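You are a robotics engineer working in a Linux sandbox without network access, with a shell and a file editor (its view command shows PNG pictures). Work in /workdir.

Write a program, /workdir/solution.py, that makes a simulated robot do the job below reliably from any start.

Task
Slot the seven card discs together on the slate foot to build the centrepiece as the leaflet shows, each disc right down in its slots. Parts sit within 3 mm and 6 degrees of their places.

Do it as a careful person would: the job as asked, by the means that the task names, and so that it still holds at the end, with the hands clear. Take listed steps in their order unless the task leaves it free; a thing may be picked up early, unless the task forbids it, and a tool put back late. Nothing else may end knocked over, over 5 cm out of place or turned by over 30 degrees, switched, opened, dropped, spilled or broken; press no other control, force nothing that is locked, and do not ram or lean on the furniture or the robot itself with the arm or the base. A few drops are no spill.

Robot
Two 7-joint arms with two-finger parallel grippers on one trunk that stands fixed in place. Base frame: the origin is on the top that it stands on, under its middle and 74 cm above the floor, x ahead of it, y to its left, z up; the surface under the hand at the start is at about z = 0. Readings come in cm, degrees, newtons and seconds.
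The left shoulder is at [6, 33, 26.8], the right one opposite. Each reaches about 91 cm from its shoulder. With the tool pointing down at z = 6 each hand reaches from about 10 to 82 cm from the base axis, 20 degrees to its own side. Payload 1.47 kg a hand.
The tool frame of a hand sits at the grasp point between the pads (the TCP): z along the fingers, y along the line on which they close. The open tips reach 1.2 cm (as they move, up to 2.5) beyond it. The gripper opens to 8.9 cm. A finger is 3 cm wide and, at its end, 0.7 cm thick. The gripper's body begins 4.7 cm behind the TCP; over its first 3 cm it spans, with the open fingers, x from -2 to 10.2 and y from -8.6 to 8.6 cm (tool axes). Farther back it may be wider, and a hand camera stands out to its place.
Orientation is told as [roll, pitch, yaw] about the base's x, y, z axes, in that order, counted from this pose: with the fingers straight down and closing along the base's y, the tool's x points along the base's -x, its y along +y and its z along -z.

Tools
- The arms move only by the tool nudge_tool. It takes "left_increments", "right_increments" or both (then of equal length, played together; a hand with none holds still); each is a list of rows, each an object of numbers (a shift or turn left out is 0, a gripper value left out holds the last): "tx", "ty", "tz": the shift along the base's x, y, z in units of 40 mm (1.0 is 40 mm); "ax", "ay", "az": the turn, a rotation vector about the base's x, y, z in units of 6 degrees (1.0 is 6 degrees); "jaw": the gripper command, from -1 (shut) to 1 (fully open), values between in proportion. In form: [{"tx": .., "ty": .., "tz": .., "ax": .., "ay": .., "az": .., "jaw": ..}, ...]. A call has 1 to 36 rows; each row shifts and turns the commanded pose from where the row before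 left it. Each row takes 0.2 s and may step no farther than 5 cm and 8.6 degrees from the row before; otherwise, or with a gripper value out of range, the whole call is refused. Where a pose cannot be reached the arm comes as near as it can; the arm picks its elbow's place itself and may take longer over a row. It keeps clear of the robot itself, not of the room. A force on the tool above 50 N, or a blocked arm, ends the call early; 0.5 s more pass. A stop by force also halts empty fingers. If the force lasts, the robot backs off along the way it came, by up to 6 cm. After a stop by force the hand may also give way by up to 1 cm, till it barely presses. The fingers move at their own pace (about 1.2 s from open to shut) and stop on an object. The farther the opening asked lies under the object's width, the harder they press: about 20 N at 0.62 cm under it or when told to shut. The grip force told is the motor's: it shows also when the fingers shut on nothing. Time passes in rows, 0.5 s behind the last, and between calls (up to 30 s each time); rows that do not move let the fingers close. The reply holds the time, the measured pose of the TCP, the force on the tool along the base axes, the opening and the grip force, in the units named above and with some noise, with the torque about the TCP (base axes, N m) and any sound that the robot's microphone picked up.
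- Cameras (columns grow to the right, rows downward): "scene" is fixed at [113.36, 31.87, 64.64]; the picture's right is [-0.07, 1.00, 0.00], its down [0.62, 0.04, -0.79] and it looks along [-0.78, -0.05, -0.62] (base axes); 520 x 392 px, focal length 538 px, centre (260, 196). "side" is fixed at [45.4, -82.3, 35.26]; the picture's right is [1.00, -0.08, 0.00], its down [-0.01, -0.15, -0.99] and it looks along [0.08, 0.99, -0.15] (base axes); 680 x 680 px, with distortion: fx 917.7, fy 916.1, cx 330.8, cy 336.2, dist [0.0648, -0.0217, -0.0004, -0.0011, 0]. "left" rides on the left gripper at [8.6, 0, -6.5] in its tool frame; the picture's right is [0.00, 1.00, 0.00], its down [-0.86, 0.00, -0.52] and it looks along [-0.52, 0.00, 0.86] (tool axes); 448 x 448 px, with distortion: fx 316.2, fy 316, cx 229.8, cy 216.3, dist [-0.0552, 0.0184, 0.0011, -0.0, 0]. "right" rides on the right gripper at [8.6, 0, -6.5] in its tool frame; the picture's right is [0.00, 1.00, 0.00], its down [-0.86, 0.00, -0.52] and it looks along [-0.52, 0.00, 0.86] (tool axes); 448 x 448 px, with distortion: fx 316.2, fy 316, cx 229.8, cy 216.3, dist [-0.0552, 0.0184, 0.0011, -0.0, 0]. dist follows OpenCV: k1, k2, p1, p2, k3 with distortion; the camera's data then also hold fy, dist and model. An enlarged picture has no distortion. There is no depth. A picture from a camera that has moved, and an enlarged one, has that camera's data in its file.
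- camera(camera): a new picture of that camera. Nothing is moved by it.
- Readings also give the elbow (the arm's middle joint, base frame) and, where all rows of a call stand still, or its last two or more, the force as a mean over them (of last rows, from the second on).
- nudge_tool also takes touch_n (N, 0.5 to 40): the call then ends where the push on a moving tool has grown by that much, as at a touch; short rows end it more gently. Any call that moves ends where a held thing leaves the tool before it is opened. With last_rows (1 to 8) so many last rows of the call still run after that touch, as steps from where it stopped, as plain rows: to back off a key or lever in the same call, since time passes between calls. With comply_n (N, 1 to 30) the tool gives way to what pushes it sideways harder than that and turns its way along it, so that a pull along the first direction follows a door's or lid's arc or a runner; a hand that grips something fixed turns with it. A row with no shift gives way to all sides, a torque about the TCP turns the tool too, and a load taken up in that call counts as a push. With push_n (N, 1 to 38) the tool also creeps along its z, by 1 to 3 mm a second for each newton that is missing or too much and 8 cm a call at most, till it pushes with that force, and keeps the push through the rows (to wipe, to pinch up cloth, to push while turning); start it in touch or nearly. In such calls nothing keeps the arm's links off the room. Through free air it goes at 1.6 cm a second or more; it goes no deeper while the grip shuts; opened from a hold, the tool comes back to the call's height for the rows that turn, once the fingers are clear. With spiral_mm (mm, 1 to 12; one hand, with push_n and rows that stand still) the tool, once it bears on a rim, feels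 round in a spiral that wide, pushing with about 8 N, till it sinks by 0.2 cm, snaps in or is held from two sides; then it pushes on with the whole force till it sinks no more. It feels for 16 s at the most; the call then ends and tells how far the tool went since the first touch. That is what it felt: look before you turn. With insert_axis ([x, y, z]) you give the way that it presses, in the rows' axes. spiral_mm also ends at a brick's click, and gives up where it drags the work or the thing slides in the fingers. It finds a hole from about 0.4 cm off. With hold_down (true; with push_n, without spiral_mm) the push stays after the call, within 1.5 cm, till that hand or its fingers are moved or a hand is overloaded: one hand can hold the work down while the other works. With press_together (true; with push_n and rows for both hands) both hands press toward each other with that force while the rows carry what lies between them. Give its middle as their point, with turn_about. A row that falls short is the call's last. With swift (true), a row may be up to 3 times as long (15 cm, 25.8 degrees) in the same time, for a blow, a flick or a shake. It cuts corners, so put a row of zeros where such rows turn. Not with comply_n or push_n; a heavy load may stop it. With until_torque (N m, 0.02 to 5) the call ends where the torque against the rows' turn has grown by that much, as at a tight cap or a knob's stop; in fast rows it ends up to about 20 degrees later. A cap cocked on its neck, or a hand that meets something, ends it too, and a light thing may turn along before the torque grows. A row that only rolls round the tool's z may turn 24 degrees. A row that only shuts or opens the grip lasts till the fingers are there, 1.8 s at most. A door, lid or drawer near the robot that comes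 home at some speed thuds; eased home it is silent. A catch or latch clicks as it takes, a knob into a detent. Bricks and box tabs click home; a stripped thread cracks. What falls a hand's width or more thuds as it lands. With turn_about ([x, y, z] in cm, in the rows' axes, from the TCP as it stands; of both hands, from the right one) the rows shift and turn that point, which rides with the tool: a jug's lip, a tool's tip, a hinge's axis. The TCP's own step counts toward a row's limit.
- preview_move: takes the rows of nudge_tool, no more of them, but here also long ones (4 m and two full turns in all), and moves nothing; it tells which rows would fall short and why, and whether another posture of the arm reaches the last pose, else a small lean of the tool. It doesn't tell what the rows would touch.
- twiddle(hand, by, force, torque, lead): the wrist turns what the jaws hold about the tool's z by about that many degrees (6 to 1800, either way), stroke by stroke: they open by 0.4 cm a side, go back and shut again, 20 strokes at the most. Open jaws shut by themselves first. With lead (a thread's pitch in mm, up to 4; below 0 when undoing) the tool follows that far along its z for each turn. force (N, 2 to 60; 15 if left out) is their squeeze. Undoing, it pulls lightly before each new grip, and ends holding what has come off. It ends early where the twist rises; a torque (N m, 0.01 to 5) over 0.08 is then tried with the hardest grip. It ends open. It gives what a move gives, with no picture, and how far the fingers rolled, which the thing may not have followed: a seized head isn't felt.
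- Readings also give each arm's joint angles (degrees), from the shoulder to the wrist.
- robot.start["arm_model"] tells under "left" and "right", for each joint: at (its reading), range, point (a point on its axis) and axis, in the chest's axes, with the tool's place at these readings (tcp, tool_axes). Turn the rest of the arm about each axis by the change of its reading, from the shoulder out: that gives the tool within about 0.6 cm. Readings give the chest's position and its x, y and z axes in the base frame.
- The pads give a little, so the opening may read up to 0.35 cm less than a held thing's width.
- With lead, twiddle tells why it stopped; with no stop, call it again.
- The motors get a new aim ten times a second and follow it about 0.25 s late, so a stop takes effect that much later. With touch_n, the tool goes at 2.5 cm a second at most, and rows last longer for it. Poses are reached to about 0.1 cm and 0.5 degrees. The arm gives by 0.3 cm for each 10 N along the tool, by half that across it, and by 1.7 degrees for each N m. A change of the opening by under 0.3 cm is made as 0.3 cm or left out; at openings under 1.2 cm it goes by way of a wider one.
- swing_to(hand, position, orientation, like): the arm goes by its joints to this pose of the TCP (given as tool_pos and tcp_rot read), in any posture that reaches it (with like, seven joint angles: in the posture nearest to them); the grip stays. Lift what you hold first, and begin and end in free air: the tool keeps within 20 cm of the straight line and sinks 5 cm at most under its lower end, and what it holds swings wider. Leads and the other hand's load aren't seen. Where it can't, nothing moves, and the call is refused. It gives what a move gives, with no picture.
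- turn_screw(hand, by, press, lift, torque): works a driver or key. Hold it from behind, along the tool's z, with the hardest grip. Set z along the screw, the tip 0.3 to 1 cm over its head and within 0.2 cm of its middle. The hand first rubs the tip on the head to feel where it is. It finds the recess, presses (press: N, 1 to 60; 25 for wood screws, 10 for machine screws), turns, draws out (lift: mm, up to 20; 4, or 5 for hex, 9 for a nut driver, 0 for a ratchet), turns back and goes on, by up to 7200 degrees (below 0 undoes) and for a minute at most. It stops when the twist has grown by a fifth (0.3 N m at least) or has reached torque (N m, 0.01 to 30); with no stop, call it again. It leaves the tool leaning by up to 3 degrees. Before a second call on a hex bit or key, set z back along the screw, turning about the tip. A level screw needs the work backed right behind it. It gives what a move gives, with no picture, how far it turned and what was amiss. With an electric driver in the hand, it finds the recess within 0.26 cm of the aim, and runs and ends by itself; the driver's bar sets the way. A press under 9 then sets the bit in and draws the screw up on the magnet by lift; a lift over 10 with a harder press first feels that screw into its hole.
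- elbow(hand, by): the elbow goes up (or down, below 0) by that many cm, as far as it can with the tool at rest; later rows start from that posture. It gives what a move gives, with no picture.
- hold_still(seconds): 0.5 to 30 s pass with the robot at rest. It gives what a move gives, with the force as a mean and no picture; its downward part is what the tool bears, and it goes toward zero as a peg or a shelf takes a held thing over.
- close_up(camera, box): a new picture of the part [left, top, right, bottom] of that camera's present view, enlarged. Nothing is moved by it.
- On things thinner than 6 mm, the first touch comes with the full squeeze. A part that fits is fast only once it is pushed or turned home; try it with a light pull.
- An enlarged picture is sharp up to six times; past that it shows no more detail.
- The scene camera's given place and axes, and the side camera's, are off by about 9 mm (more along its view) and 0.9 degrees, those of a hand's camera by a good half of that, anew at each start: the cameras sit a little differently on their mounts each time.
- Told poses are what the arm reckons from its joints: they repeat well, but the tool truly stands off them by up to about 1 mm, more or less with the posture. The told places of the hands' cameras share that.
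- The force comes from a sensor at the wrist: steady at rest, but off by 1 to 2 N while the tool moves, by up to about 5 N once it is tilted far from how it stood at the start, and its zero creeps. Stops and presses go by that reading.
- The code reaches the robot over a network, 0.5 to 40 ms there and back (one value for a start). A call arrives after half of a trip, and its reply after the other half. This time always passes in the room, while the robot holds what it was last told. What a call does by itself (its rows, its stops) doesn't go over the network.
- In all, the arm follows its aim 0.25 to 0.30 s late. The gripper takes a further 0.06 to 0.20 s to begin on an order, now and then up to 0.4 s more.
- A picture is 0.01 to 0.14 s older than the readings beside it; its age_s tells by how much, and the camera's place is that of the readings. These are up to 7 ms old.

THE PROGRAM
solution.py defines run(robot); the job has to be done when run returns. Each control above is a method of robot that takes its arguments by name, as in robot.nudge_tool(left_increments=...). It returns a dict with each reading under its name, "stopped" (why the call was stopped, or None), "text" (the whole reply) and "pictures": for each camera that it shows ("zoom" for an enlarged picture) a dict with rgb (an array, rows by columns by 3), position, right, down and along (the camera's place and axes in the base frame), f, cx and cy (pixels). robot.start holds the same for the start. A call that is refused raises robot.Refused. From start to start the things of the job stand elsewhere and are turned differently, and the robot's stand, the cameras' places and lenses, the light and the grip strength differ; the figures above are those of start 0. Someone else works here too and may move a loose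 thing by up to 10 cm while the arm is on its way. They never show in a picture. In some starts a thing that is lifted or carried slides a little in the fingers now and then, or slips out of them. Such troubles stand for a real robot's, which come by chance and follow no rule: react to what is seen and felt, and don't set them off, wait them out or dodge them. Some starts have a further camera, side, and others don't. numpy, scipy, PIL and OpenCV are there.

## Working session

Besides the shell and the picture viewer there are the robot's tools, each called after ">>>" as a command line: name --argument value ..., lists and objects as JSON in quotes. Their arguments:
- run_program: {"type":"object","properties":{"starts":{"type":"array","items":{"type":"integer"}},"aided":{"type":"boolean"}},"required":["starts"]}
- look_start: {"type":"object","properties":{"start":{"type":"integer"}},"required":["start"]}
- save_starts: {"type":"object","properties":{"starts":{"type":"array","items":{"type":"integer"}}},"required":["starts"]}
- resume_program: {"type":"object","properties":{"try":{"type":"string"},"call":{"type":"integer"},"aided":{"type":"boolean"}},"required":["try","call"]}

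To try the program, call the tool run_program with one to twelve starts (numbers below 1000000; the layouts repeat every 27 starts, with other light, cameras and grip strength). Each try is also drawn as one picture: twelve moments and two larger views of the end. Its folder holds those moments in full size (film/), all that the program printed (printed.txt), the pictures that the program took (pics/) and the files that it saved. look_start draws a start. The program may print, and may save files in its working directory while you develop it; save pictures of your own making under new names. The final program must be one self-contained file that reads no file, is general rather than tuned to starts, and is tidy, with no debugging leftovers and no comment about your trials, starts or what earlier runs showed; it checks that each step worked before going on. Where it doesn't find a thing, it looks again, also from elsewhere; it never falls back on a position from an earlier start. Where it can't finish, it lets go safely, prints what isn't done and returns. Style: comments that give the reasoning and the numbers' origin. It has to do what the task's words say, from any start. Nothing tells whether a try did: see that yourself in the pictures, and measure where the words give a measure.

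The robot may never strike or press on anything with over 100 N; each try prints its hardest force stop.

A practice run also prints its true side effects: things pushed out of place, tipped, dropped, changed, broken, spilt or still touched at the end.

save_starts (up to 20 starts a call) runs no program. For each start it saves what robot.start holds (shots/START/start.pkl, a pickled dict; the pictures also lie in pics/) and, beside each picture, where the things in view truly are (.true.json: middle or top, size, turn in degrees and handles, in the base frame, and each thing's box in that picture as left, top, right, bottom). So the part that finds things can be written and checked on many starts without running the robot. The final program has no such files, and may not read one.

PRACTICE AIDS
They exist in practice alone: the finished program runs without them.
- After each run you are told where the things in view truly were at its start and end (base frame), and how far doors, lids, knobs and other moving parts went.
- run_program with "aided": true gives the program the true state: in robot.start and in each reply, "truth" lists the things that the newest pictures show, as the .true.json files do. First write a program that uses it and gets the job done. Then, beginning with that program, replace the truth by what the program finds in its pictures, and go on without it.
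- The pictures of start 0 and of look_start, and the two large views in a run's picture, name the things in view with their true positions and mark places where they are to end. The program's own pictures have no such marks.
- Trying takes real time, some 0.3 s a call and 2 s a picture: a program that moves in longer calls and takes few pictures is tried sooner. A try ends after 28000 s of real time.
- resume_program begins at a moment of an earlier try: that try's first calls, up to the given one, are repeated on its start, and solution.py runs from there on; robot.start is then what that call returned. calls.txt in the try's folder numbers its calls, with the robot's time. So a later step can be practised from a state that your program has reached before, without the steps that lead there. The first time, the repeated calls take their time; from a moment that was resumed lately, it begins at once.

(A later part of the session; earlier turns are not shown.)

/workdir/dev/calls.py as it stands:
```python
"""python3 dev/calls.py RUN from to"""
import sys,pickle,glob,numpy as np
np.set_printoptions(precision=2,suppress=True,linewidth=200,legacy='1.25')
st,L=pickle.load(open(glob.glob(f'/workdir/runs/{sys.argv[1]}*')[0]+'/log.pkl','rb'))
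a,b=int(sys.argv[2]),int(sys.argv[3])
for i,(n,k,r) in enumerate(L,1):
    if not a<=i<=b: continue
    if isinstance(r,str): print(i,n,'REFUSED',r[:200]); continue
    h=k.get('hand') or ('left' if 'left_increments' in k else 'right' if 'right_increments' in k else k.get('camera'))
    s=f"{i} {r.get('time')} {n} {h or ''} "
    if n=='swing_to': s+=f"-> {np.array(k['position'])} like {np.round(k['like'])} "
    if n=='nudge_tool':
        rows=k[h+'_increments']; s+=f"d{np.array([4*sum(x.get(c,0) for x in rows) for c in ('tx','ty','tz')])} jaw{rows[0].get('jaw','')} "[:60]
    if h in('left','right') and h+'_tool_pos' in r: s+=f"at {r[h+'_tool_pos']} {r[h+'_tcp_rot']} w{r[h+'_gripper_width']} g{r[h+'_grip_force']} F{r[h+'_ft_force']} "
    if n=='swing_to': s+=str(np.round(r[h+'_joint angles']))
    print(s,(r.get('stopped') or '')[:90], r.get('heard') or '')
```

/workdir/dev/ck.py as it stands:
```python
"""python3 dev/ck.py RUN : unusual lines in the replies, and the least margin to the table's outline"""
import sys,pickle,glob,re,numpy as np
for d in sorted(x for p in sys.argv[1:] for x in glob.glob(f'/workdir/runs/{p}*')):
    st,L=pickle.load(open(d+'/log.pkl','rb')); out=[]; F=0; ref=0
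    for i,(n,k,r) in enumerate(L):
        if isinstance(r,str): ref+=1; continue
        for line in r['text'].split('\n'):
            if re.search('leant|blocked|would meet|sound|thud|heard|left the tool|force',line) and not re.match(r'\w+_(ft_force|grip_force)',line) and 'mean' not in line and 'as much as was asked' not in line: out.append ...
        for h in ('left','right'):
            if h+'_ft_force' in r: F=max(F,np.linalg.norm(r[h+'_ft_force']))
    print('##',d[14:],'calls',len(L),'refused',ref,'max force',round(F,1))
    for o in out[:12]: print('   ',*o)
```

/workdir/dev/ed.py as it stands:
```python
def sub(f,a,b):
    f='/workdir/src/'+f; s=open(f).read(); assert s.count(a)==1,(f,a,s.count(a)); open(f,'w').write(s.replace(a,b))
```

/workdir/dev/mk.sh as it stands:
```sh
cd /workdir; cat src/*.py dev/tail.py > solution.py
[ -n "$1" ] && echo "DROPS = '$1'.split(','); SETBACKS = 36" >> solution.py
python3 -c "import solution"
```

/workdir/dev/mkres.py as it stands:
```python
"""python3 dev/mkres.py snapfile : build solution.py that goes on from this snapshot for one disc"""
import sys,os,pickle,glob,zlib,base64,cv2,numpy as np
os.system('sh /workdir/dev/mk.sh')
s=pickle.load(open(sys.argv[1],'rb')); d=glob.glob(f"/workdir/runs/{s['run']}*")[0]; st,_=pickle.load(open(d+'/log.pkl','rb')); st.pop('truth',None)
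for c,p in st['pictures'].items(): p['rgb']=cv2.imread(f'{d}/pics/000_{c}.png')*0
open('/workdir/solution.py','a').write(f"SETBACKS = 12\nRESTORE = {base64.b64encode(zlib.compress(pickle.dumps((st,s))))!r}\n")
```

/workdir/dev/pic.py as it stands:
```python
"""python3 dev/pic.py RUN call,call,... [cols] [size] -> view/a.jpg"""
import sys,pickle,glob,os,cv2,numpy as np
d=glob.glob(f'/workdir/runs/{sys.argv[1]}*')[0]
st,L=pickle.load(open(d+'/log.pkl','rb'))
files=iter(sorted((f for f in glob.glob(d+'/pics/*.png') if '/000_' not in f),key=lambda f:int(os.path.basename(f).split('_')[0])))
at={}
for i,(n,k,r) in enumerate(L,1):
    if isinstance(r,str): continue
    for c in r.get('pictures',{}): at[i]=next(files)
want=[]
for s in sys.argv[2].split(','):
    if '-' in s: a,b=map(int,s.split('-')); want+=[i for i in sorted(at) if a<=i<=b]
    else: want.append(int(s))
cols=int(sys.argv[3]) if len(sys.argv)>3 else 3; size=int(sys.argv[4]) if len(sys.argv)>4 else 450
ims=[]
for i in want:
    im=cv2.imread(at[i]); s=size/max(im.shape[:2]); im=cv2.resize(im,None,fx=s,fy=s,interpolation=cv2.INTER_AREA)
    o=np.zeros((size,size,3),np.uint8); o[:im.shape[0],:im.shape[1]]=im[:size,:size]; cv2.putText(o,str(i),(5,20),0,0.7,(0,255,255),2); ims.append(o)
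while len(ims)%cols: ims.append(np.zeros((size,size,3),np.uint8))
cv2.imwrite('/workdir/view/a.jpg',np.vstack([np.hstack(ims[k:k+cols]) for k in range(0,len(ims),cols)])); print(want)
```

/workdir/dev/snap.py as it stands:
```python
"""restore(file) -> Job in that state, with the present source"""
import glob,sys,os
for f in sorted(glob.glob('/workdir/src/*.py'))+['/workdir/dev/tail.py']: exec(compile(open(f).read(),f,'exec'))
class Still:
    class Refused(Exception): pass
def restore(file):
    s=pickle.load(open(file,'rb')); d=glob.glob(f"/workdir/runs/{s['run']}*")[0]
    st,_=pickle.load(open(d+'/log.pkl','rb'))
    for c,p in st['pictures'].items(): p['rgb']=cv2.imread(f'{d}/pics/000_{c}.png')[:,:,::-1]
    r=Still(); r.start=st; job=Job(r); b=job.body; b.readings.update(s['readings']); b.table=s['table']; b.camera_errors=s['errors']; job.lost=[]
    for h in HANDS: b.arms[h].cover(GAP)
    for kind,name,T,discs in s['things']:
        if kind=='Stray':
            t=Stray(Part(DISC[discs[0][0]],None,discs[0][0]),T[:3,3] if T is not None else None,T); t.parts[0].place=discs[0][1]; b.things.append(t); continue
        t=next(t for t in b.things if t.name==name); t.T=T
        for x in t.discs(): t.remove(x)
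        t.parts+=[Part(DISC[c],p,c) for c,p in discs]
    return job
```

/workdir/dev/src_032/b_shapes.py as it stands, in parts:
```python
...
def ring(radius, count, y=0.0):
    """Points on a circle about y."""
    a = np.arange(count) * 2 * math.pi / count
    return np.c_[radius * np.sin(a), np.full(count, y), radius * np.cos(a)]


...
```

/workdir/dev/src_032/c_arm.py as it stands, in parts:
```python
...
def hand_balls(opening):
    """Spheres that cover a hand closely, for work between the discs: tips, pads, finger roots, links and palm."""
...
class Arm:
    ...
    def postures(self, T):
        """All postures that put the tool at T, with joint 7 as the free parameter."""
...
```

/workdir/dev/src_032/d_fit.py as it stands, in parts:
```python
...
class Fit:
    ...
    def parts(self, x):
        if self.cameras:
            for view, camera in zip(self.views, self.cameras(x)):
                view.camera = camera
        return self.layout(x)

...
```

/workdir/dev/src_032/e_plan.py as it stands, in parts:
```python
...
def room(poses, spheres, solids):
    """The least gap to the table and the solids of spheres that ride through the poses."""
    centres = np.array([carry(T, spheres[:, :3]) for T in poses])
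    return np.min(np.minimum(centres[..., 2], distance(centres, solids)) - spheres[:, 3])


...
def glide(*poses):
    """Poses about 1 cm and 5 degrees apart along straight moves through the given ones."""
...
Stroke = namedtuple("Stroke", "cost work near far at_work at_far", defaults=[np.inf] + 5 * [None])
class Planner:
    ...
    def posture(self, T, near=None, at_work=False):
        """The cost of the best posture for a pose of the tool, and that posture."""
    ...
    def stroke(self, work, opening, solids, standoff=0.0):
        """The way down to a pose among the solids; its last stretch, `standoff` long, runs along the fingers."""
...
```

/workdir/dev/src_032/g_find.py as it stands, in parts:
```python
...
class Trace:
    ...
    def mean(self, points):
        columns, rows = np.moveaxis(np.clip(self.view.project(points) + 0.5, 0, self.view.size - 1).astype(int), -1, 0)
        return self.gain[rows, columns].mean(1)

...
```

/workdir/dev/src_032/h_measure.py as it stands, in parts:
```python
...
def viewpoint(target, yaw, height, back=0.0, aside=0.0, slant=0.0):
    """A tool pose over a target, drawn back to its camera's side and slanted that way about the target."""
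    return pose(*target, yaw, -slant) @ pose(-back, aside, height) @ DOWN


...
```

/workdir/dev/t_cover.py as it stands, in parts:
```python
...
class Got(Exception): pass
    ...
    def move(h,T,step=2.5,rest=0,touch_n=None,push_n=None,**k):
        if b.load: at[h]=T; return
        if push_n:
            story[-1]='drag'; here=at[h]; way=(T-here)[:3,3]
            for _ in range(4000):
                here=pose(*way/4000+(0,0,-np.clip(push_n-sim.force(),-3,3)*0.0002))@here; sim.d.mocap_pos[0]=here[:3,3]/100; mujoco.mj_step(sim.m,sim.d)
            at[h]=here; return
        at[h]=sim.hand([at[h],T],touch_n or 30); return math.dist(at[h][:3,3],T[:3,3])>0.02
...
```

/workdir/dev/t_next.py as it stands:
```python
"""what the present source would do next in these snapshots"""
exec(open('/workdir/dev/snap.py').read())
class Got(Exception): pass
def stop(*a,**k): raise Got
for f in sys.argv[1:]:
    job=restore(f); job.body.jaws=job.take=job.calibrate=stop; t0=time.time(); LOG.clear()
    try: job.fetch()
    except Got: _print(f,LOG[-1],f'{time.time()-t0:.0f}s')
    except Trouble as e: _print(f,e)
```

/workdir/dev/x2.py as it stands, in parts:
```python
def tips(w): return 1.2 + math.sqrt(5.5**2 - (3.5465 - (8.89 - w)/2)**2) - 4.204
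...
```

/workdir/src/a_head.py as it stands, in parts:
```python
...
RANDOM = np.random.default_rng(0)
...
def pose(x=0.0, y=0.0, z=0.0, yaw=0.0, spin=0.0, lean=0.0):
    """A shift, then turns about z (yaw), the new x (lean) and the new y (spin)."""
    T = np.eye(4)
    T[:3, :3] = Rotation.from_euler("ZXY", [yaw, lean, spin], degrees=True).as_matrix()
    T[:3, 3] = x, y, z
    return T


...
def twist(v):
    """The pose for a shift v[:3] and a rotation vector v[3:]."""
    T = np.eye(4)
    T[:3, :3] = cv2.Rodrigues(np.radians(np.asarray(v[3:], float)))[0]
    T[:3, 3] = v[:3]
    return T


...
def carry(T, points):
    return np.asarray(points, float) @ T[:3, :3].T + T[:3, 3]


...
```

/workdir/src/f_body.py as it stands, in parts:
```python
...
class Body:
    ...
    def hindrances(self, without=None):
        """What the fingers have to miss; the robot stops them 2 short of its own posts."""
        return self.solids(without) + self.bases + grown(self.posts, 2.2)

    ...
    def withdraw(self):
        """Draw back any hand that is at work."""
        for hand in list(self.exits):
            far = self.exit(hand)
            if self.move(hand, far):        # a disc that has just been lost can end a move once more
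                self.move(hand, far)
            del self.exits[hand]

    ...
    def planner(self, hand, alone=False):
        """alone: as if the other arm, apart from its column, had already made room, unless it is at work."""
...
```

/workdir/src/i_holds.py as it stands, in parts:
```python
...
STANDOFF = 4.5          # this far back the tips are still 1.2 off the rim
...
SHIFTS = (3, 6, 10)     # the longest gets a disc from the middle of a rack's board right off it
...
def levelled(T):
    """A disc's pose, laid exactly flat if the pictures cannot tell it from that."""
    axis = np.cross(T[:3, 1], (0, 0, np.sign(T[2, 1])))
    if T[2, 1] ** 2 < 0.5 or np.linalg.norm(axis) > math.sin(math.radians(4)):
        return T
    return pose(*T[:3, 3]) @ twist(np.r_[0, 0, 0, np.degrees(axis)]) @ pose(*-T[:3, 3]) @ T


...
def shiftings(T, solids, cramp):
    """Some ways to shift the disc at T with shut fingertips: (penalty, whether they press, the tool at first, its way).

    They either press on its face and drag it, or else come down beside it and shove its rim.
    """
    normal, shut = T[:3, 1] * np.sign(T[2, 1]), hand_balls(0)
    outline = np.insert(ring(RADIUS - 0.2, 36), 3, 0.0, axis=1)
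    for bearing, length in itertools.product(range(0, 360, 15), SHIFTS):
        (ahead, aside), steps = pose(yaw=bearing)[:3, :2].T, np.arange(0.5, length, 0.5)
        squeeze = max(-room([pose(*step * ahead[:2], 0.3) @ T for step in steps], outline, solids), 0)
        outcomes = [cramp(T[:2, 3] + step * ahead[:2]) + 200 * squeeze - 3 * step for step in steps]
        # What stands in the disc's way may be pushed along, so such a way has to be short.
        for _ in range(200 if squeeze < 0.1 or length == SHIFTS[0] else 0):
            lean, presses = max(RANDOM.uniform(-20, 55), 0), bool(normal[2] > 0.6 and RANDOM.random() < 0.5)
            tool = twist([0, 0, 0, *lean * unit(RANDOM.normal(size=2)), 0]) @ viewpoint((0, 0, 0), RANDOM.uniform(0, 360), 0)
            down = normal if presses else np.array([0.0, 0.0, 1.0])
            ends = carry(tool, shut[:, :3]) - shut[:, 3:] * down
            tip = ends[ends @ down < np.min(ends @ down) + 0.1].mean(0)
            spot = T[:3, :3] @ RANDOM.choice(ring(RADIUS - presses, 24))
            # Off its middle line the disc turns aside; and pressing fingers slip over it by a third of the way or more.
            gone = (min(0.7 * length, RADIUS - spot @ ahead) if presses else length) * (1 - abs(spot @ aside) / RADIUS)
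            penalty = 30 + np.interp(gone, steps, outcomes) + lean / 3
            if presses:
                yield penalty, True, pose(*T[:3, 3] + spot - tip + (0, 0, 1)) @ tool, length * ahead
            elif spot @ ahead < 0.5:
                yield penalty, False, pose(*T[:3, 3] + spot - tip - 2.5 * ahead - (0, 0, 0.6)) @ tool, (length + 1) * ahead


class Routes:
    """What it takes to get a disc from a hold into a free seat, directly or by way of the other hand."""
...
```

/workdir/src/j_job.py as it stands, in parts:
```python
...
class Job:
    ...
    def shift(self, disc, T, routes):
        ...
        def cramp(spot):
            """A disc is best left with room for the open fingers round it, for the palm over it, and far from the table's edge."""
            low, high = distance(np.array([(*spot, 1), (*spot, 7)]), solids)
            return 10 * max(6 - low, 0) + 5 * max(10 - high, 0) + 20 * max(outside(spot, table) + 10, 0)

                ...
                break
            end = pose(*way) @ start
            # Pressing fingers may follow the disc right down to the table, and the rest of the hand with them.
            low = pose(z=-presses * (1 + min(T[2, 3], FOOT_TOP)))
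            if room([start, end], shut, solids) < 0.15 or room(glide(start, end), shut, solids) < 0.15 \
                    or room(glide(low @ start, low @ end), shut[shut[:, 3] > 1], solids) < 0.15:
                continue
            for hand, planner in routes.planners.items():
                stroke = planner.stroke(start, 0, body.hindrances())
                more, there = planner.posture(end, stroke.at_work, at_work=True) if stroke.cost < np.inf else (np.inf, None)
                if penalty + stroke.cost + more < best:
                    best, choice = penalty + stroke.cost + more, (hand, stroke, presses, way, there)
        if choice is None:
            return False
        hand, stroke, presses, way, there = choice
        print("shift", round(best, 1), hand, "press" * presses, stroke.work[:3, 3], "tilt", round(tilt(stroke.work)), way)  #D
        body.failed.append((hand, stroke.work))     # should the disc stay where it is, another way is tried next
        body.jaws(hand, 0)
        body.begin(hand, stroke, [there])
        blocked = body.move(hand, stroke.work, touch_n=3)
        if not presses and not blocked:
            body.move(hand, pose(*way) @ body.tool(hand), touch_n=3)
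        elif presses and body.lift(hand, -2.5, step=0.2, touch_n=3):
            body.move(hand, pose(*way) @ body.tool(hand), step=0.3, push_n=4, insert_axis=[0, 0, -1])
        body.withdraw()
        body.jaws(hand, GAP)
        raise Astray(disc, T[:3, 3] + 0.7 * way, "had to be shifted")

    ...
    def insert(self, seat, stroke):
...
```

>>> resume_program --try "032_start13" --call 309 --aided true

```text
start 13: the program ran to its end; ended at 698 s after 128 calls; force stops 0; side effects: none; picture: runs/033_start13/film.png
truly, at the start (base frame, cm): slate foot middle [16.4, 1.8, 2.8], turned -84.0 degrees; slotted disc middle [16.2, 17.5, 4.2], turned -76.0 degrees; slotted disc middle [27.8, -20.0, 4.2], turned -71.0 degrees; slotted disc middle [21.5, 18.9, 4.2], turned -76.0 degrees; slotted disc middle [17.4, -23.6, 4.2], turned -71.0 degrees; slotted disc middle [10.9, 16.2, 4.2], turned -76.0 degrees; slotted disc middle [22.6, -21.8, 4.2], turned -71.0 degrees; slotted disc middle [26.8, 20.3, 4.2], turned -76.0 degrees; leaflet middle [49.5, 6.5, 13.3], turned -76.0 degrees; disc rack middle [22.7, -21.9, 0.8], turned -71.0 degrees; disc rack middle [18.9, 18.1, 0.8], turned -76.0 degrees
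truly, at the end (base frame, cm): slate foot middle [16.4, 1.8, 2.8], turned -85.0 degrees; slotted disc middle [16.2, 3.8, 5.6], turned 5.0 degrees; slotted disc middle [16.6, -0.2, 5.6], turned 6.0 degrees; slotted disc middle [8.5, -0.5, 1.3], turned -169.0 degrees; slotted disc middle [18.4, 2.0, 9.2], turned -85.0 degrees; slotted disc middle [10.9, 16.2, 4.2], turned -76.0 degrees; slotted disc middle [22.6, -21.8, 4.2], turned -71.0 degrees; slotted disc middle [26.8, 20.3, 4.2], turned -76.0 degrees; disc rack middle [22.7, -21.9, 0.8], turned -71.0 degrees; disc rack middle [18.9, 18.1, 0.8], turned -76.0 degrees
Setback: a grey disc had to be shifted
DEV at call 7 476.8
Setback: the loose grey disc offers no hold for the next step (grey)
DEV at call 20 493.8
Setback: the loose grey disc offers no hold for the next step (grey)
DEV at call 30 511.7
Setback: the loose grey disc offers no hold for the next step (grey)
DEV at call 41 532.6
Setback: the loose grey disc offers no hold for the next step (grey)
DEV at call 50 549.9
Setback: the loose grey disc offers no hold for the next step (grey)
DEV at call 61 569.4
Setback: the loose grey disc offers no hold for the next step (grey)
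DEV at call 70 586.1
Setback: the loose grey disc offers no hold for the next step (grey)
DEV at call 81 605.7
Setback: the loose grey disc offers no hold for the next step (grey)
DEV at call 92 625.9
Setback: the loose grey disc offers no hold for the next step (grey)
DEV at call 103 645.4
Setback: the loose grey disc offers no hold for the next step (grey)
DEV at call 117 673.5
Setback: the loose grey disc offers no hold for the next step (grey)
DEV at call 128 698.2
Not done: these discs are not in their slots: grey, green, green, gold
calls 128 cpu 115
```

```bash
cd /workdir && cat > dev/t_feas.py <<'EOF'
exec(open('/workdir/dev/snap.py').read())
from collections import Counter
job=restore(sys.argv[1]); b=job.body; stray=[t for t in b.things if isinstance(t,Stray)][0]; disc=stray.parts[0]
if len(sys.argv)>2: stray.T=pose(*map(float,sys.argv[2].split(',')))@stray.T
T=levelled(stray.T@disc.place); routes=Routes(b,job.tower); shut=hand_balls(0); normal=T[:3,1]*np.sign(T[2,1]); solids=b.hindrances()
why=Counter(); good=[]
for _ in range(8000):
    lean=RANDOM.uniform(0,75); az=RANDOM.uniform(0,360); yaw=RANDOM.uniform(0,360)
    tool=twist([0,0,0,*lean*pose(yaw=az)[:2,1],0])@viewpoint((0,0,0),yaw,0)
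    ends=carry(tool,shut[:,:3])-shut[:,3:]*normal; tip=ends[ends@normal<np.min(ends@normal)+0.1].mean(0)
    spot=T[:3,:3]@RANDOM.choice(ring(2.5,24)); start=pose(*T[:3,3]+spot-tip+(0,0,1))@tool
    if room([start],shut,solids)<0.15: why['start']+=1; continue
    if room([pose(z=r)@start for r in (1.5,3,5,7,10,13)],shut,solids)<0.12: why['descent']+=1; continue
    for h,pl in routes.planners.items():
        if not len(pl.arm.postures(start)): why['reach',h]+=1
        elif pl.posture(start,at_work=True)[0]==np.inf: why['posture',h]+=1
        else:
            c=pl.stroke(start,0,solids).cost
            if c==np.inf: why['far',h]+=1
            else: why['ok',h]+=1; good.append((c,h,round(lean),round(az),round(yaw),spot.round(1)))
_p=_print; _p(why)
for g in sorted(good,key=lambda g:g[0])[:12]: _p(round(g[0]),*g[1:])
EOF
python3 dev/t_feas.py snaps/032_start13_0309.pkl & python3 dev/t_feas.py snaps/032_start13_0309.pkl -1.5,1.3,-0.1 > view/c1.txt; wait; cat view/c1.txt
```

```text
Counter({'start': 6732, ('posture', 'right'): 915, ('posture', 'left'): 890, ('far', 'left'): 299, ('far', 'right'): 289, ('ok', 'left'): 70, ('ok', 'right'): 46, 'descent': 9, ('reach', 'right'): 9})
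7 right 54 64 266 [ 0.7 -2.4 -0.4]
10 right 54 49 250 [ 0.7 -2.4 -0.4]
14 right 47 116 309 [ 2.1 -1.3  0.3]
14 right 45 75 264 [ 1.7 -1.8  0.1]
16 right 66 31 255 [-0.6 -2.3 -0.8]
16 right 57 21 254 [ 1.7 -1.8  0.1]
16 right 59 97 292 [ 2.1 -1.3  0.3]
16 right 60 34 278 [ 2.1 -1.3  0.3]
17 left 55 2 240 [ 1.2 -2.2 -0.2]
17 right 73 4 258 [ 1.2 -2.2 -0.2]
18 left 73 1 230 [ 1.2 -2.2 -0.2]
18 right 60 113 314 [ 1.7 -1.8  0.1]
Counter({'start': 7526, ('posture', 'right'): 383, ('posture', 'left'): 378, ('far', 'left'): 95, ('far', 'right'): 88, ('reach', 'right'): 2, 'descent': 1})
```

```bash
cd /workdir && python3 - <<'EOF'
import sys; sys.path.insert(0,'/workdir/dev')
from ed import sub
sub('i_holds.py','''        outcomes = [cramp(T[:2, 3] + step * ahead[:2]) + 200 * squeeze - 3 * step for step in steps]
        # What stands in the disc's way may be pushed along, so such a way has to be short.
        for _ in range(200 if squeeze < 0.1 or length == SHIFTS[0] else 0):
            lean, presses = max(RANDOM.uniform(-20, 55), 0)''','''        cramps = np.array([cramp(T[:2, 3] + step * ahead[:2]) for step in steps])
        # It must not be worse off than now.  What stands in its way may be pushed along, so such a way has to be short.
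        if cramps[-1] > max(cramps[0], 25) or (squeeze > 0.1 and length > SHIFTS[0]):
            continue
        for _ in range(400):
            lean, presses = max(RANDOM.uniform(-15, 70), 0)''')
sub('i_holds.py','penalty = 30 + np.interp(gone, steps, outcomes) + lean / 3','penalty = np.interp(gone, steps, cramps) + 4 * (SHIFTS[-1] - gone) + 200 * squeeze + lean / 3')
sub('j_job.py','''                stroke = planner.stroke(start, 0, body.hindrances())
                more, there = planner.posture(end, stroke.at_work, at_work=True) if stroke.cost < np.inf else (np.inf, None)
                if penalty + stroke.cost + more < best:
                    best, choice = penalty + stroke.cost + more, (hand, stroke, presses, way, there)
''','''                stroke = planner.stroke(start, 0, body.hindrances(), STANDOFF)
                leaving = planner.stroke(end, 0, solids, STANDOFF) if penalty + stroke.cost < best else Stroke()
                cost = penalty + stroke.cost + leaving.cost
                if cost < best and np.abs(leaving.at_work - stroke.at_work).max() < 45:
                    best, choice = cost, (hand, stroke, presses, way, leaving.at_work)
''')
sub('j_job.py','''        blocked = body.move(hand, stroke.work, touch_n=3)
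''','''        blocked = body.move(hand, stroke.near, touch_n=3) or body.move(hand, stroke.work, touch_n=3)
''')
sub('j_job.py','''insert_axis=[0, 0, -1])
        body.withdraw()
''','''insert_axis=[0, 0, -1])
        body.move(hand, body.tool(hand) @ pose(z=-STANDOFF))
        body.withdraw()
''')
EOF
export OMP_NUM_THREADS=1 OPENBLAS_NUM_THREADS=1; python3 dev/t_next.py snaps/032_start13_0309.pkl snaps/032_start10_0089.pkl > view/c1.txt &  python3 dev/t_next.py snaps/032_start16_0159.pkl  snaps/032_start10_0106.pkl; wait; cat view/c1.txt; python3 dev/mkres.py snaps/032_start13_0309.pkl
```

```text
snaps/032_start16_0159.pkl shift 85.3 left  [44.58 28.59 11.15] tilt 47 [-11.   0.   0.] 3s
snaps/032_start10_0106.pkl shift 24.6 left  [67.1  47.49  4.31] tilt 0 [-10.63  -2.85   0.  ] 3s
snaps/032_start13_0309.pkl shift 145.4 left press [11.63 -3.36  5.49] tilt 32 [-3.  -5.2  0. ] 9s
snaps/032_start10_0089.pkl shift 99.2 left press [63.86 45.81  5.19] tilt 0 [8.66 5.   0.  ] 3s
```

```bash
cd /workdir && python3 - <<'EOF'
import sys; sys.path.insert(0,'/workdir/dev')
from ed import sub
sub('i_holds.py','''    normal, shut = T[:3, 1] * np.sign(T[2, 1]), hand_balls(0)
''','''    normal, tips = T[:3, 1] * np.sign(T[2, 1]), np.array([ball for ball in hand_balls(0) if ball[3] < 0.5])
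''')
sub('i_holds.py','ends = carry(tool, shut[:, :3]) - shut[:, 3:] * down','ends = carry(tool, tips[:, :3]) - tips[:, 3:] * down')
sub('j_job.py','''            if room([start, end], shut, solids) < 0.15 or room(glide(start, end), shut, solids) < 0.15 \\
                    or room(glide(low @ start, low @ end), shut[shut[:, 3] > 1], solids) < 0.15:
''','''            if (room([start, end], shut, solids) < 0.15 or room(glide(start, end), shut, solids) < 0.15
                    or room(glide(low @ start, low @ end), shut[shut[:, 3] > 1.5], body.hindrances()) < 0.15):
''')
EOF
export OMP_NUM_THREADS=1 OPENBLAS_NUM_THREADS=1; python3 dev/t_next.py snaps/032_start13_0309.pkl > view/c1.txt &  python3 dev/t_next.py snaps/032_start16_0159.pkl; wait; cat view/c1.txt; python3 dev/mkres.py snaps/032_start13_0309.pkl
```

```text
snaps/032_start16_0159.pkl shift 87.7 left  [43.51 32.37  9.98] tilt 27 [ 7.78 -7.78  0.  ] 3s
snaps/032_start13_0309.pkl shift 145.4 left press [11.63 -3.36  5.49] tilt 32 [-3.  -5.2  0. ] 9s
```

>>> resume_program --try "032_start13" --call 309 --aided true

```text
start 13: the program ran to its end; ended at 779 s after 171 calls; force stops 0; side effects: none; picture: runs/034_start13/film.png
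truly, at the start (base frame, cm): slate foot middle [16.4, 1.8, 2.8], turned -84.0 degrees; slotted disc middle [16.2, 17.5, 4.2], turned -76.0 degrees; slotted disc middle [27.8, -20.0, 4.2], turned -71.0 degrees; slotted disc middle [21.5, 18.9, 4.2], turned -76.0 degrees; slotted disc middle [17.4, -23.6, 4.2], turned -71.0 degrees; slotted disc middle [10.9, 16.2, 4.2], turned -76.0 degrees; slotted disc middle [22.6, -21.8, 4.2], turned -71.0 degrees; slotted disc middle [26.8, 20.3, 4.2], turned -76.0 degrees; leaflet middle [49.5, 6.5, 13.3], turned -76.0 degrees; disc rack middle [22.7, -21.9, 0.8], turned -71.0 degrees; disc rack middle [18.9, 18.1, 0.8], turned -76.0 degrees
truly, at the end (base frame, cm): slate foot middle [16.4, 1.8, 2.8], turned -85.0 degrees; slotted disc middle [16.2, 3.8, 5.6], turned 5.0 degrees; slotted disc middle [16.6, -0.2, 5.6], turned 5.0 degrees; slotted disc middle [14.4, 1.6, 9.2], turned 95.0 degrees; slotted disc middle [18.4, 2.0, 9.2], turned -85.0 degrees; slotted disc middle [10.9, 16.2, 4.2], turned -76.0 degrees; slotted disc middle [22.6, -21.8, 4.2], turned -71.0 degrees; slotted disc middle [26.8, 20.3, 4.2], turned -76.0 degrees; leaflet middle [49.5, 6.5, 13.3], turned -76.0 degrees; disc rack middle [22.7, -21.9, 0.8], turned -71.0 degrees; disc rack middle [18.9, 18.1, 0.8], turned -76.0 degrees
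Setback: a grey disc had to be shifted
DEV at call 10 479.2
Setback: a grey disc had to be shifted
DEV at call 30 525.2
Setback: a grey disc had to be shifted
DEV at call 49 571.8
Setback: a grey disc had to be shifted
DEV at call 74 626.5
DONE 779.5
calls 171 cpu 83
```

```bash
cd /workdir && grep -n "shift\|stray\|^prop\|choose\|CHECK" runs/034_start13/full.txt | cut -c1-160; python3 dev/calls.py 034_start13 3 10 | cut -c1-200; python3 dev/ck.py 034; python3 dev/mkres.py snaps/032_start16_0159.pkl
```

```text
2:shift 145.4 left press [11.63 -3.36  5.49] tilt 32 [-3.  -5.2  0. ]
3:Setback: a grey disc had to be shifted
12:[3] stray [ 9.9  -1.98  1.39] [129.6  66.   68.1] support [0.97, 0.9] 638 (array([-0.29, -0.24,  0.93]), 0.93)
14:shift 149.3 left press [12.23 -2.82  5.57] tilt 42 [-1.55 -5.8   0.  ]
15:Setback: a grey disc had to be shifted
24:[7] stray [ 9.26 -3.75  1.09] [ 129.2 -103.2   73.3] support [0.82, 0.99] 661 (array([-0.22, -0.18,  0.96]), 0.88)
26:shift 138.5 left press [10.59 -6.7   4.49] tilt 10 [ 4.24 -4.24  0.  ]
27:Setback: a grey disc had to be shifted
36:[11] stray [ 8.97 -3.96  0.18] [ 98.3 113.4  89.2] support [0.81, 0.85] 650 (array([-0.01, -0.  ,  1.  ]), 0.8)
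38:shift 151.0 right press [ 9.91 -6.97  3.38] tilt 40 [ 4.24 -4.24  0.  ]
39:Setback: a grey disc had to be shifted
49:[15] stray [12.66 -7.68  0.15] [ 169.2 -136.3   89.3] support [0.91, 0.82] 679 (array([-0.  , -0.01,  1.  ]), 0.82)
51:choose 145.8 loose grey disc left rim tilt 9 route 87.2
52:choose 145.1 loose grey disc left rim tilt 9 route 87.2
53:choose 139.2 loose grey disc left rim tilt 2 route 118.7
54:choose 139.1 loose grey disc left rim tilt 2 route 118.7
55:choose 115.0 loose grey disc left rim tilt 9 route 87.2
56:choose 114.1 loose grey disc left rim tilt 9 route 87.2
57:choose 137.8 loose grey disc left rim tilt 2 route 118.7
58:choose 139.1 loose grey disc left rim tilt 2 route 118.7
59:choose 138.8 loose grey disc left rim tilt 2 route 118.7
60:prop 70.1 left [12.66 -7.68  2.15] [ 18.04 -16.97   3.08] 3
64:choose 89.6 loose grey disc left rim tilt 2 route 69.6
86:CHECK grey [0.04 0.   0.06] [-0.27 -0.22  0.19] 0.87 0.75
3 463.7 swing_to left -> [12.62 -5.51 17.32] like [ 75.  14.   2. 108.   6.  89.  56.] at [12.6, -5.46, 17.37] [-24.2, -21.3, 165.2] w0.0 g22.9 F[-0.6, 0.3, -0.2] [ 73.  14.   4. 108.   5.  89.  56.] 
4 467.4 nudge_tool left d[ 0.02 -0.05 -8.05] jaw at [12.6, -5.53, 9.28] [-23.9, -21.6, 165.0] w0.0 g22.4 F[-0.3, 0.3, 0.0]   
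5 469.8 nudge_tool left d[-0.97  2.17 -3.79] jaw at [11.72, -3.31, 5.5] [-23.9, -21.6, 165.0] w0.0 g22.9 F[-0.2, 0.0, 0.2]   
6 471.5 nudge_tool left d[ 0.   0.  -2.5] jaw at [11.63, -3.39, 4.81] [-23.8, -21.5, 165.0] w0.0 g22.9 F[-0.6, -0.2, 0.8]  stopped in row 6 (left hand): the force on the tool changed by as much as was
7 476.1 nudge_tool left d[-3.  -5.2  0. ] jaw at [8.76, -8.58, 2.78] [-24.0, -21.4, 165.1] w0.0 g22.7 F[1.4, 2.2, 3.6]   
8 477.1 nudge_tool left d[ 0.98 -2.15  3.83] jaw at [9.67, -10.73, 6.57] [-23.5, -21.5, 164.8] w0.0 g23.3 F[-0.5, 0.0, 0.3]   
9 478.0 nudge_tool left d[0. 0. 3.] jaw at [9.69, -10.73, 9.57] [-23.5, -21.4, 164.9] w0.0 g22.9 F[-0.1, 0.7, -0.1]   
10 479.2 nudge_tool left d[0 0 0] jaw-0.5955056179775281 at [9.7, -10.75, 9.58] [-23.5, -21.4, 164.8] w1.8 g0.1 F[0.1, 0.2, 0.2]   
## 034_start13 calls 171 refused 0 max force 7.6
```

>>> resume_program --try "032_start16" --call 159 --aided true

```text
refused: call: 1 to 158 in that try
```

>>> resume_program --try "032_start16" --call 158 --aided true

```text
start 16: the program ran to its end; ended at 569 s after 220 calls; force stops 0; side effects: none; picture: runs/035_start16/film.png
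truly, at the start (base frame, cm): slate foot middle [50.2, 31.8, 2.8], turned 71.0 degrees; slotted disc middle [38.8, 21.3, 4.2], turned 62.0 degrees; slotted disc middle [60.5, 46.2, 4.2], turned 44.0 degrees; slotted disc middle [33.9, 23.9, 4.2], turned 62.0 degrees; slotted disc middle [68.1, 38.2, 4.2], turned 44.0 degrees; slotted disc middle [43.6, 18.6, 4.2], turned 62.0 degrees; slotted disc middle [64.3, 42.2, 4.2], turned 44.0 degrees; slotted disc middle [29.1, 26.5, 4.2], turned 62.0 degrees; leaflet middle [32.1, 62.3, 13.3], turned 37.0 degrees; disc rack middle [36.4, 22.7, 0.8], turned 62.0 degrees
truly, at the end (base frame, cm): slate foot middle [50.4, 31.3, 2.8], turned 76.0 degrees; slotted disc middle [51.0, 33.3, 5.6], turned -14.0 degrees; slotted disc middle [50.0, 29.3, 5.6], turned 166.0 degrees; slotted disc middle [33.9, 23.9, 4.2], turned 62.0 degrees; slotted disc middle [68.1, 38.3, 4.2], turned 44.0 degrees; slotted disc middle [43.6, 18.6, 4.2], turned 62.0 degrees; slotted disc middle [64.3, 42.2, 4.2], turned 44.0 degrees; slotted disc middle [29.1, 26.5, 4.2], turned 62.0 degrees; disc rack middle [64.4, 42.3, 0.8], turned 44.0 degrees; disc rack middle [36.4, 22.7, 0.8], turned 62.0 degrees; leaflet middle [32.1, 62.3, 13.3], turned 37.0 degrees
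Setback: a pink disc had to be shifted
DEV at call 9 255.1
Setback: the pink disc has turned in the fingers
DEV at call 59 333.9
Setback: a pink disc was set down
DEV at call 134 430.0
DONE 569.5
calls 220 cpu 50
```

```bash
cd /workdir && grep -v "trace\|spins\|closer" runs/035_start16/full.txt | cut -c1-175 | head -70; python3 dev/ck.py 035
```

```text
===== pink 234.3
shift 87.7 left  [43.51 32.37  9.98] tilt 27 [ 7.78 -7.78  0.  ]
Setback: a pink disc had to be shifted
DEV at call 9 255.1
seek (0, 0) 0.0 [-28.19 -21.31   1.  ] [0.19 0.32 0.93]
seek (0, 0) 0.19 [50.44 28.97  7.01] [ 0.14  0.89 -0.44]
[4] stray [49.43 28.75  5.37] [166.8 112.2  17.4] support [0.93, 0.86] 477 (array([-0.22, -0.93,  0.3 ]), 0.81)
===== pink 271.7
choose 133.9 loose pink disc right rim tilt 43 route 73.8
[5] locate rack for 4 [37.17 23.2   0.62] [61.8  0.   0. ] support [0.79] 816 
[6] locate rack for 4 [36.57 23.55  0.6 ] [61.7  0.   0. ] support [0.79] 917 
[7] locate rack for 4 [35.96 23.45  0.56] [61.5  0.   0. ] support [0.84] 985 
[8] locate rack for 4 [35.49 22.9   0.54] [61.5  0.   0. ] support [0.83] 940 
[9] locate rack for 4 [35.48 22.37  0.56] [61.5  0.   0. ] support [0.82] 823 
calibration right [ 0.04  0.    0.   -0.07 -1.93  0.08  0.71  0.24  0.78  0.22  0.2   0.01] 0.039
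[10] measure [49.48 28.83  5.3 ] [166.5 112.9  17. ] support [0.96] 160 (array([ 0.05, -0.11, -0.02,  0.42,  0.61, -0.21]), 0.86)
[11] measure [49.47 28.83  5.32] [166.6 112.6  17. ] support [0.96, 0.91] 417 (array([-0.02,  0.01,  0.01, -0.12, -0.22, -0.05]), 0.9)
[12] in fingers [-0.17 -0.02  1.08] [ 86.6 -70.4 -56.6] support [0.91] 266 
   meeting 57.2 4 23.8 200 24
[13] in fingers [-2.02 -0.01  2.22] [ 89.5 -20.7 -51.4] support [0.61] 152 
Setback: the pink disc has turned in the fingers
DEV at call 59 333.9
[14] in fingers [-2.65 -1.62  2.79] [ 88.7  50.5 -49.8] support [0.67] 213 
   meeting 44.0 7 13.8 208 26
   REFUSED swing_to it found no way there; nothing moved
[15] in fingers [ 0.02 -0.02  2.68] [  -0.  -168.8    0. ] support [0.12] 125 
[16] locate foot [50.4  31.23  0.  ] [75.8  0.   0. ] support [0.68] 670 
   mouths [-2.    0.   -1.06  2.    0.   -1.06] held [0.02 0.   2.68] -168.8
[17] in fingers [ 0.02 -0.12  2.68] [  -0.  -168.8    0. ] support [0.23] 139 
[18] locate foot [50.44 31.23 -0.  ] [75.8  0.   0. ] support [0.65] 646 
   mouths [-2.01  0.   -1.05  2.01  0.   -1.06] held [0.02 0.   2.68] -168.8
   lowered True [0.02 0.02 1.86] [0.5, 0.5, 0.6]
[19] locate foot [50.32 30.94 -0.  ] [74.8  0.   0. ] support [0.74] 481 
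[20] in plane [ 0.17 -0.    6.3 ] [  -0.  -168.8    0. ] support [0.51] 85 [0.19 0.22 0.22 0.51]
[21] locate foot [50.46 31.33 -0.1 ] [75.8  0.   0. ] support [0.7] 460 
[22] in plane [0.   0.   6.13] [  -0.  -168.8    0. ] support [0.35] 102 [0.07 0.22 0.33 0.35]
   across 1.86
[23] locate foot [50.24 30.96 -0.18] [76.  0.  0.] support [0.93] 419 
[24] in plane [0.96 0.   5.26] [   0.  -168.8    0. ] support [0.16] 131 [0.1  0.11 0.16 0.16]
[25] locate foot [50.45 31.29 -0.05] [75.9  0.   0. ] support [0.91] 472 
[26] in plane [-1.14  0.    2.99] [   0.  -168.8    0. ] support [0.09] 135 [0.09 0.07 0.04 0.04]
[27] in fingers [ 0.02 -0.01  2.68] [   0.  -168.8    0. ] support [0.14] 127 
[28] locate foot [50.45 31.2   0.08] [75.8  0.   0. ] support [0.89] 641 
   mouths [-1.97 -0.   -1.09  2.01 -0.02 -1.09] held [0.02 0.   2.68] -168.8
   lowered True [-0.   -0.01  1.81] [0.6, 0.6, -0.1]
[29] locate foot [50.24 31.   -0.19] [76.1  0.   0. ] support [0.9] 418 
[30] in plane [0.28 0.   6.21] [   0.  -168.8    0. ] support [0.51] 82 [0.24 0.24 0.24 0.51]
[31] locate foot [50.48 31.27 -0.05] [75.9  0.   0. ] support [0.92] 466 
[32] in plane [-0.06  0.    6.26] [  -0.  -168.8    0. ] support [0.38] 104 [0.13 0.13 0.33 0.38]
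   across 1.81
[33] locate foot [50.24 30.98 -0.19] [76.  0.  0.] support [0.93] 419 
[34] in plane [1.03 0.   5.28] [  -0.  -168.8    0. ] support [0.21] 130 [0.2  0.14 0.2  0.21]
[35] locate foot [50.47 31.28 -0.05] [76.  0.  0.] support [0.94] 472 
[36] in plane [-1.13  0.    2.78] [   0.  -168.8    0. ] support [0.09] 137 [0.09 0.07 0.04 0.06]
[37] in fingers [ 0.02 -0.01  2.68] [   0.  -168.8    0. ] support [0.11] 125 
[38] locate foot [50.47 31.18  0.07] [75.9  0.   0. ] support [0.9] 643 
   mouths [-1.97 -0.01 -1.1   2.01 -0.02 -1.09] held [0.02 0.   2.68] -168.8
   lowered True [0.06 0.   1.8 ] [0.3, 0.4, 0.5]
[39] locate foot [50.24 30.96 -0.17] [76.1  0.   0. ] support [0.89] 420 
[40] in plane [ 0.25 -0.    6.23] [  -0.  -168.8    0. ] support [0.53] 80 [0.19 0.19 0.22 0.52]
[41] locate foot [50.48 31.27 -0.07] [76.  0.  0.] support [0.94] 466 
[42] in plane [-0.03 -0.    6.26] [  -0.  -168.8    0. ] support [0.37] 103 [0.08 0.14 0.34 0.37]
   across 1.8
[43] locate foot [50.24 30.98 -0.19] [76.1  0.   0. ] support [0.94] 419 
[44] in plane [ 0.98 -0.    5.35] [  -0.  -168.8    0. ] support [0.2] 132 [0.11 0.11 0.2  0.2 ]
[45] locate foot [50.47 31.29 -0.07] [76.  0.  0.] support [0.96] 472 
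[46] in plane [-1.13 -0.    2.85] [  -0.  -168.8    0. ] support [0.11] 138 [0.11 0.09 0.08 0.05]
Setback: a pink disc was set down
DEV at call 134 430.0
seek (0, 0) 0.31 [21.12 -0.6   3.64] [ 0.86  0.5  -0.02]
## 035_start16 calls 220 refused 1 max force 4.2
```

```bash
cd /workdir && python3 dev/pic.py 035_start16 44-82 4 380; python3 dev/calls.py 035_start16 46 76 | grep -v "close_up\|hold_still" | cut -c1-190
```

```text
[46, 54, 59, 63, 71]
47 310.6 nudge_tool right d[ 0.77  2.94 -3.24] jaw at [49.28, 27.87, 6.32] [0.8, 43.1, -102.8] w7.67 g0.1 F[0.1, -0.1, -0.6]   
48 311.7 nudge_tool right d[-0.02  0.02  0.01] jaw at [49.26, 27.87, 6.33] [0.8, 43.1, -102.8] w7.67 g0.0 F[0.1, -0.1, -0.4]   
49 312.7 nudge_tool right d[ 0.06  0.23 -0.26] jaw at [49.28, 28.12, 6.11] [0.8, 43.1, -102.8] w7.67 g0.0 F[0.3, -0.4, -0.8]   
50 318.2 nudge_tool right d[0 0 0] jaw0.5056179775280898 at [49.15, 28.19, 6.16] [0.6, 43.2, -102.6] w6.95 g4.5 F[-2.5, -0.1, 0.3]   
51 319.6 nudge_tool right d[ 0.75 -1.3   0.4 ] jaw at [49.65, 27.14, 6.6] [0.4, 43.2, -102.5] w6.95 g4.6 F[-3.9, 0.5, 1.6]   
52 321.1 nudge_tool right d[ 0.  0. 12.] jaw at [50.01, 26.76, 18.42] [0.7, 43.0, -102.8] w6.92 g4.2 F[0.2, -0.2, -0.9]   
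55 325.9 nudge_tool left d[0 0 0] jaw-0.4606741573033708 at [48.28, 44.3, 42.45] [0.0, -0.1, -164.9] w2.4 g0.0 F[-0.4, 0.1, -0.4]   
56 329.7 swing_to right -> [28.44 16.99 24.66] like [ 51.   8.   2. 111.  42.  60.  92.] at [28.41, 16.88, 24.75] [8.0, -36.2, 117.7] w6.92 g4.3 F[-0.6, -0.5, -0.5] [ 49.   8.   5. 111.  42.
57 332.8 swing_to left -> [34.71 32.44 23.31] like [-32.  23.  -0. 120.  40. 123. 118.] at [34.76, 32.41, 23.3] [-92.0, 5.0, -24.8] w2.4 g0.0 F[-0.2, 0.8, 0.0] [-33.  23.   0. 120.  40. 123.
60 335.1 nudge_tool right d[-0.03 -0.02  0.03] jaw at [28.44, 16.9, 24.72] [8.0, -36.2, 117.7] w6.92 g4.3 F[-0.3, -0.3, -0.6]   
61 335.9 nudge_tool left d[-0.01  0.    0.  ] jaw at [34.77, 32.41, 23.3] [-92.0, 4.9, -24.8] w2.4 g0.0 F[-0.1, 0.6, -0.2]   
64 340.5 nudge_tool left d[0 0 0] jaw-0.4606741573033708 at [34.77, 32.41, 23.3] [-92.0, 4.9, -24.8] w2.4 g0.0 F[-0.3, 0.6, 0.0]   
65 343.8 swing_to left -> [48.22 44.31 42.47] like [-15.  -5.   0.  90.   0.  95.   0.] at [48.27, 44.32, 42.43] [0.0, 0.1, -165.0] w2.4 g0.1 F[-0.3, 0.2, -0.4] [-20.  -5.   4.  90.   0.  95
66 swing_to REFUSED it found no way there; nothing moved
67 346.2 swing_to right -> [33.16 15.81 32.32] like [ 51.   4.   4. 102.  19.  61.  20.] at [33.16, 15.75, 32.39] [-21.4, 4.4, -153.5] w6.92 g4.0 F[-0.4, -0.2, -0.4] [ 46.   4.   9. 102.  18
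68 349.6 swing_to right -> [39.83 17.14 30.52] like [  57.    4.    1.  111.  -19.   35. -114.] at [39.83, 17.13, 30.49] [19.3, -26.8, 0.2] w6.92 g4.4 F[0.4, 0.0, -0.3] [  53.    4.    6.  1
69 351.6 swing_to left -> [52.91 27.92 29.27] like [-17.  51.   0.  63.  57. 139. -19.] at [52.95, 27.89, 29.24] [88.4, -20.1, 141.4] w2.4 g0.1 F[-0.6, 0.6, -0.1] [-17.  51.   1.  63.  57. 1
72 356.3 nudge_tool left d[-4.12 -5.03 -0.13] jaw at [48.82, 22.87, 29.09] [88.1, -20.3, 141.5] w2.4 g0.0 F[0.2, 0.7, -0.1]   
73 359.1 nudge_tool left d[-3.47 -4.26 -0.13] jaw at [45.32, 18.57, 29.03] [88.1, -20.3, 141.5] w2.4 g0.0 F[0.0, 0.6, -0.5]   
74 360.2 nudge_tool left d[ 0.02  0.02 -0.04] jaw at [45.34, 18.6, 29.02] [88.1, -20.3, 141.5] w2.4 g0.0 F[0.0, 0.5, -0.5]   
75 361.6 nudge_tool left d[0 0 0] jaw-1.0 at [45.32, 18.61, 28.97] [88.1, -19.5, 141.5] w0.28 g16.9 F[-0.3, 1.1, -0.1]   
76 362.8 nudge_tool right d[0 0 0] jaw0.9550561797752806 at [39.88, 17.1, 30.52] [19.4, -26.8, 0.0] w8.68 g0.0 F[0.3, -0.1, -0.2]   
```

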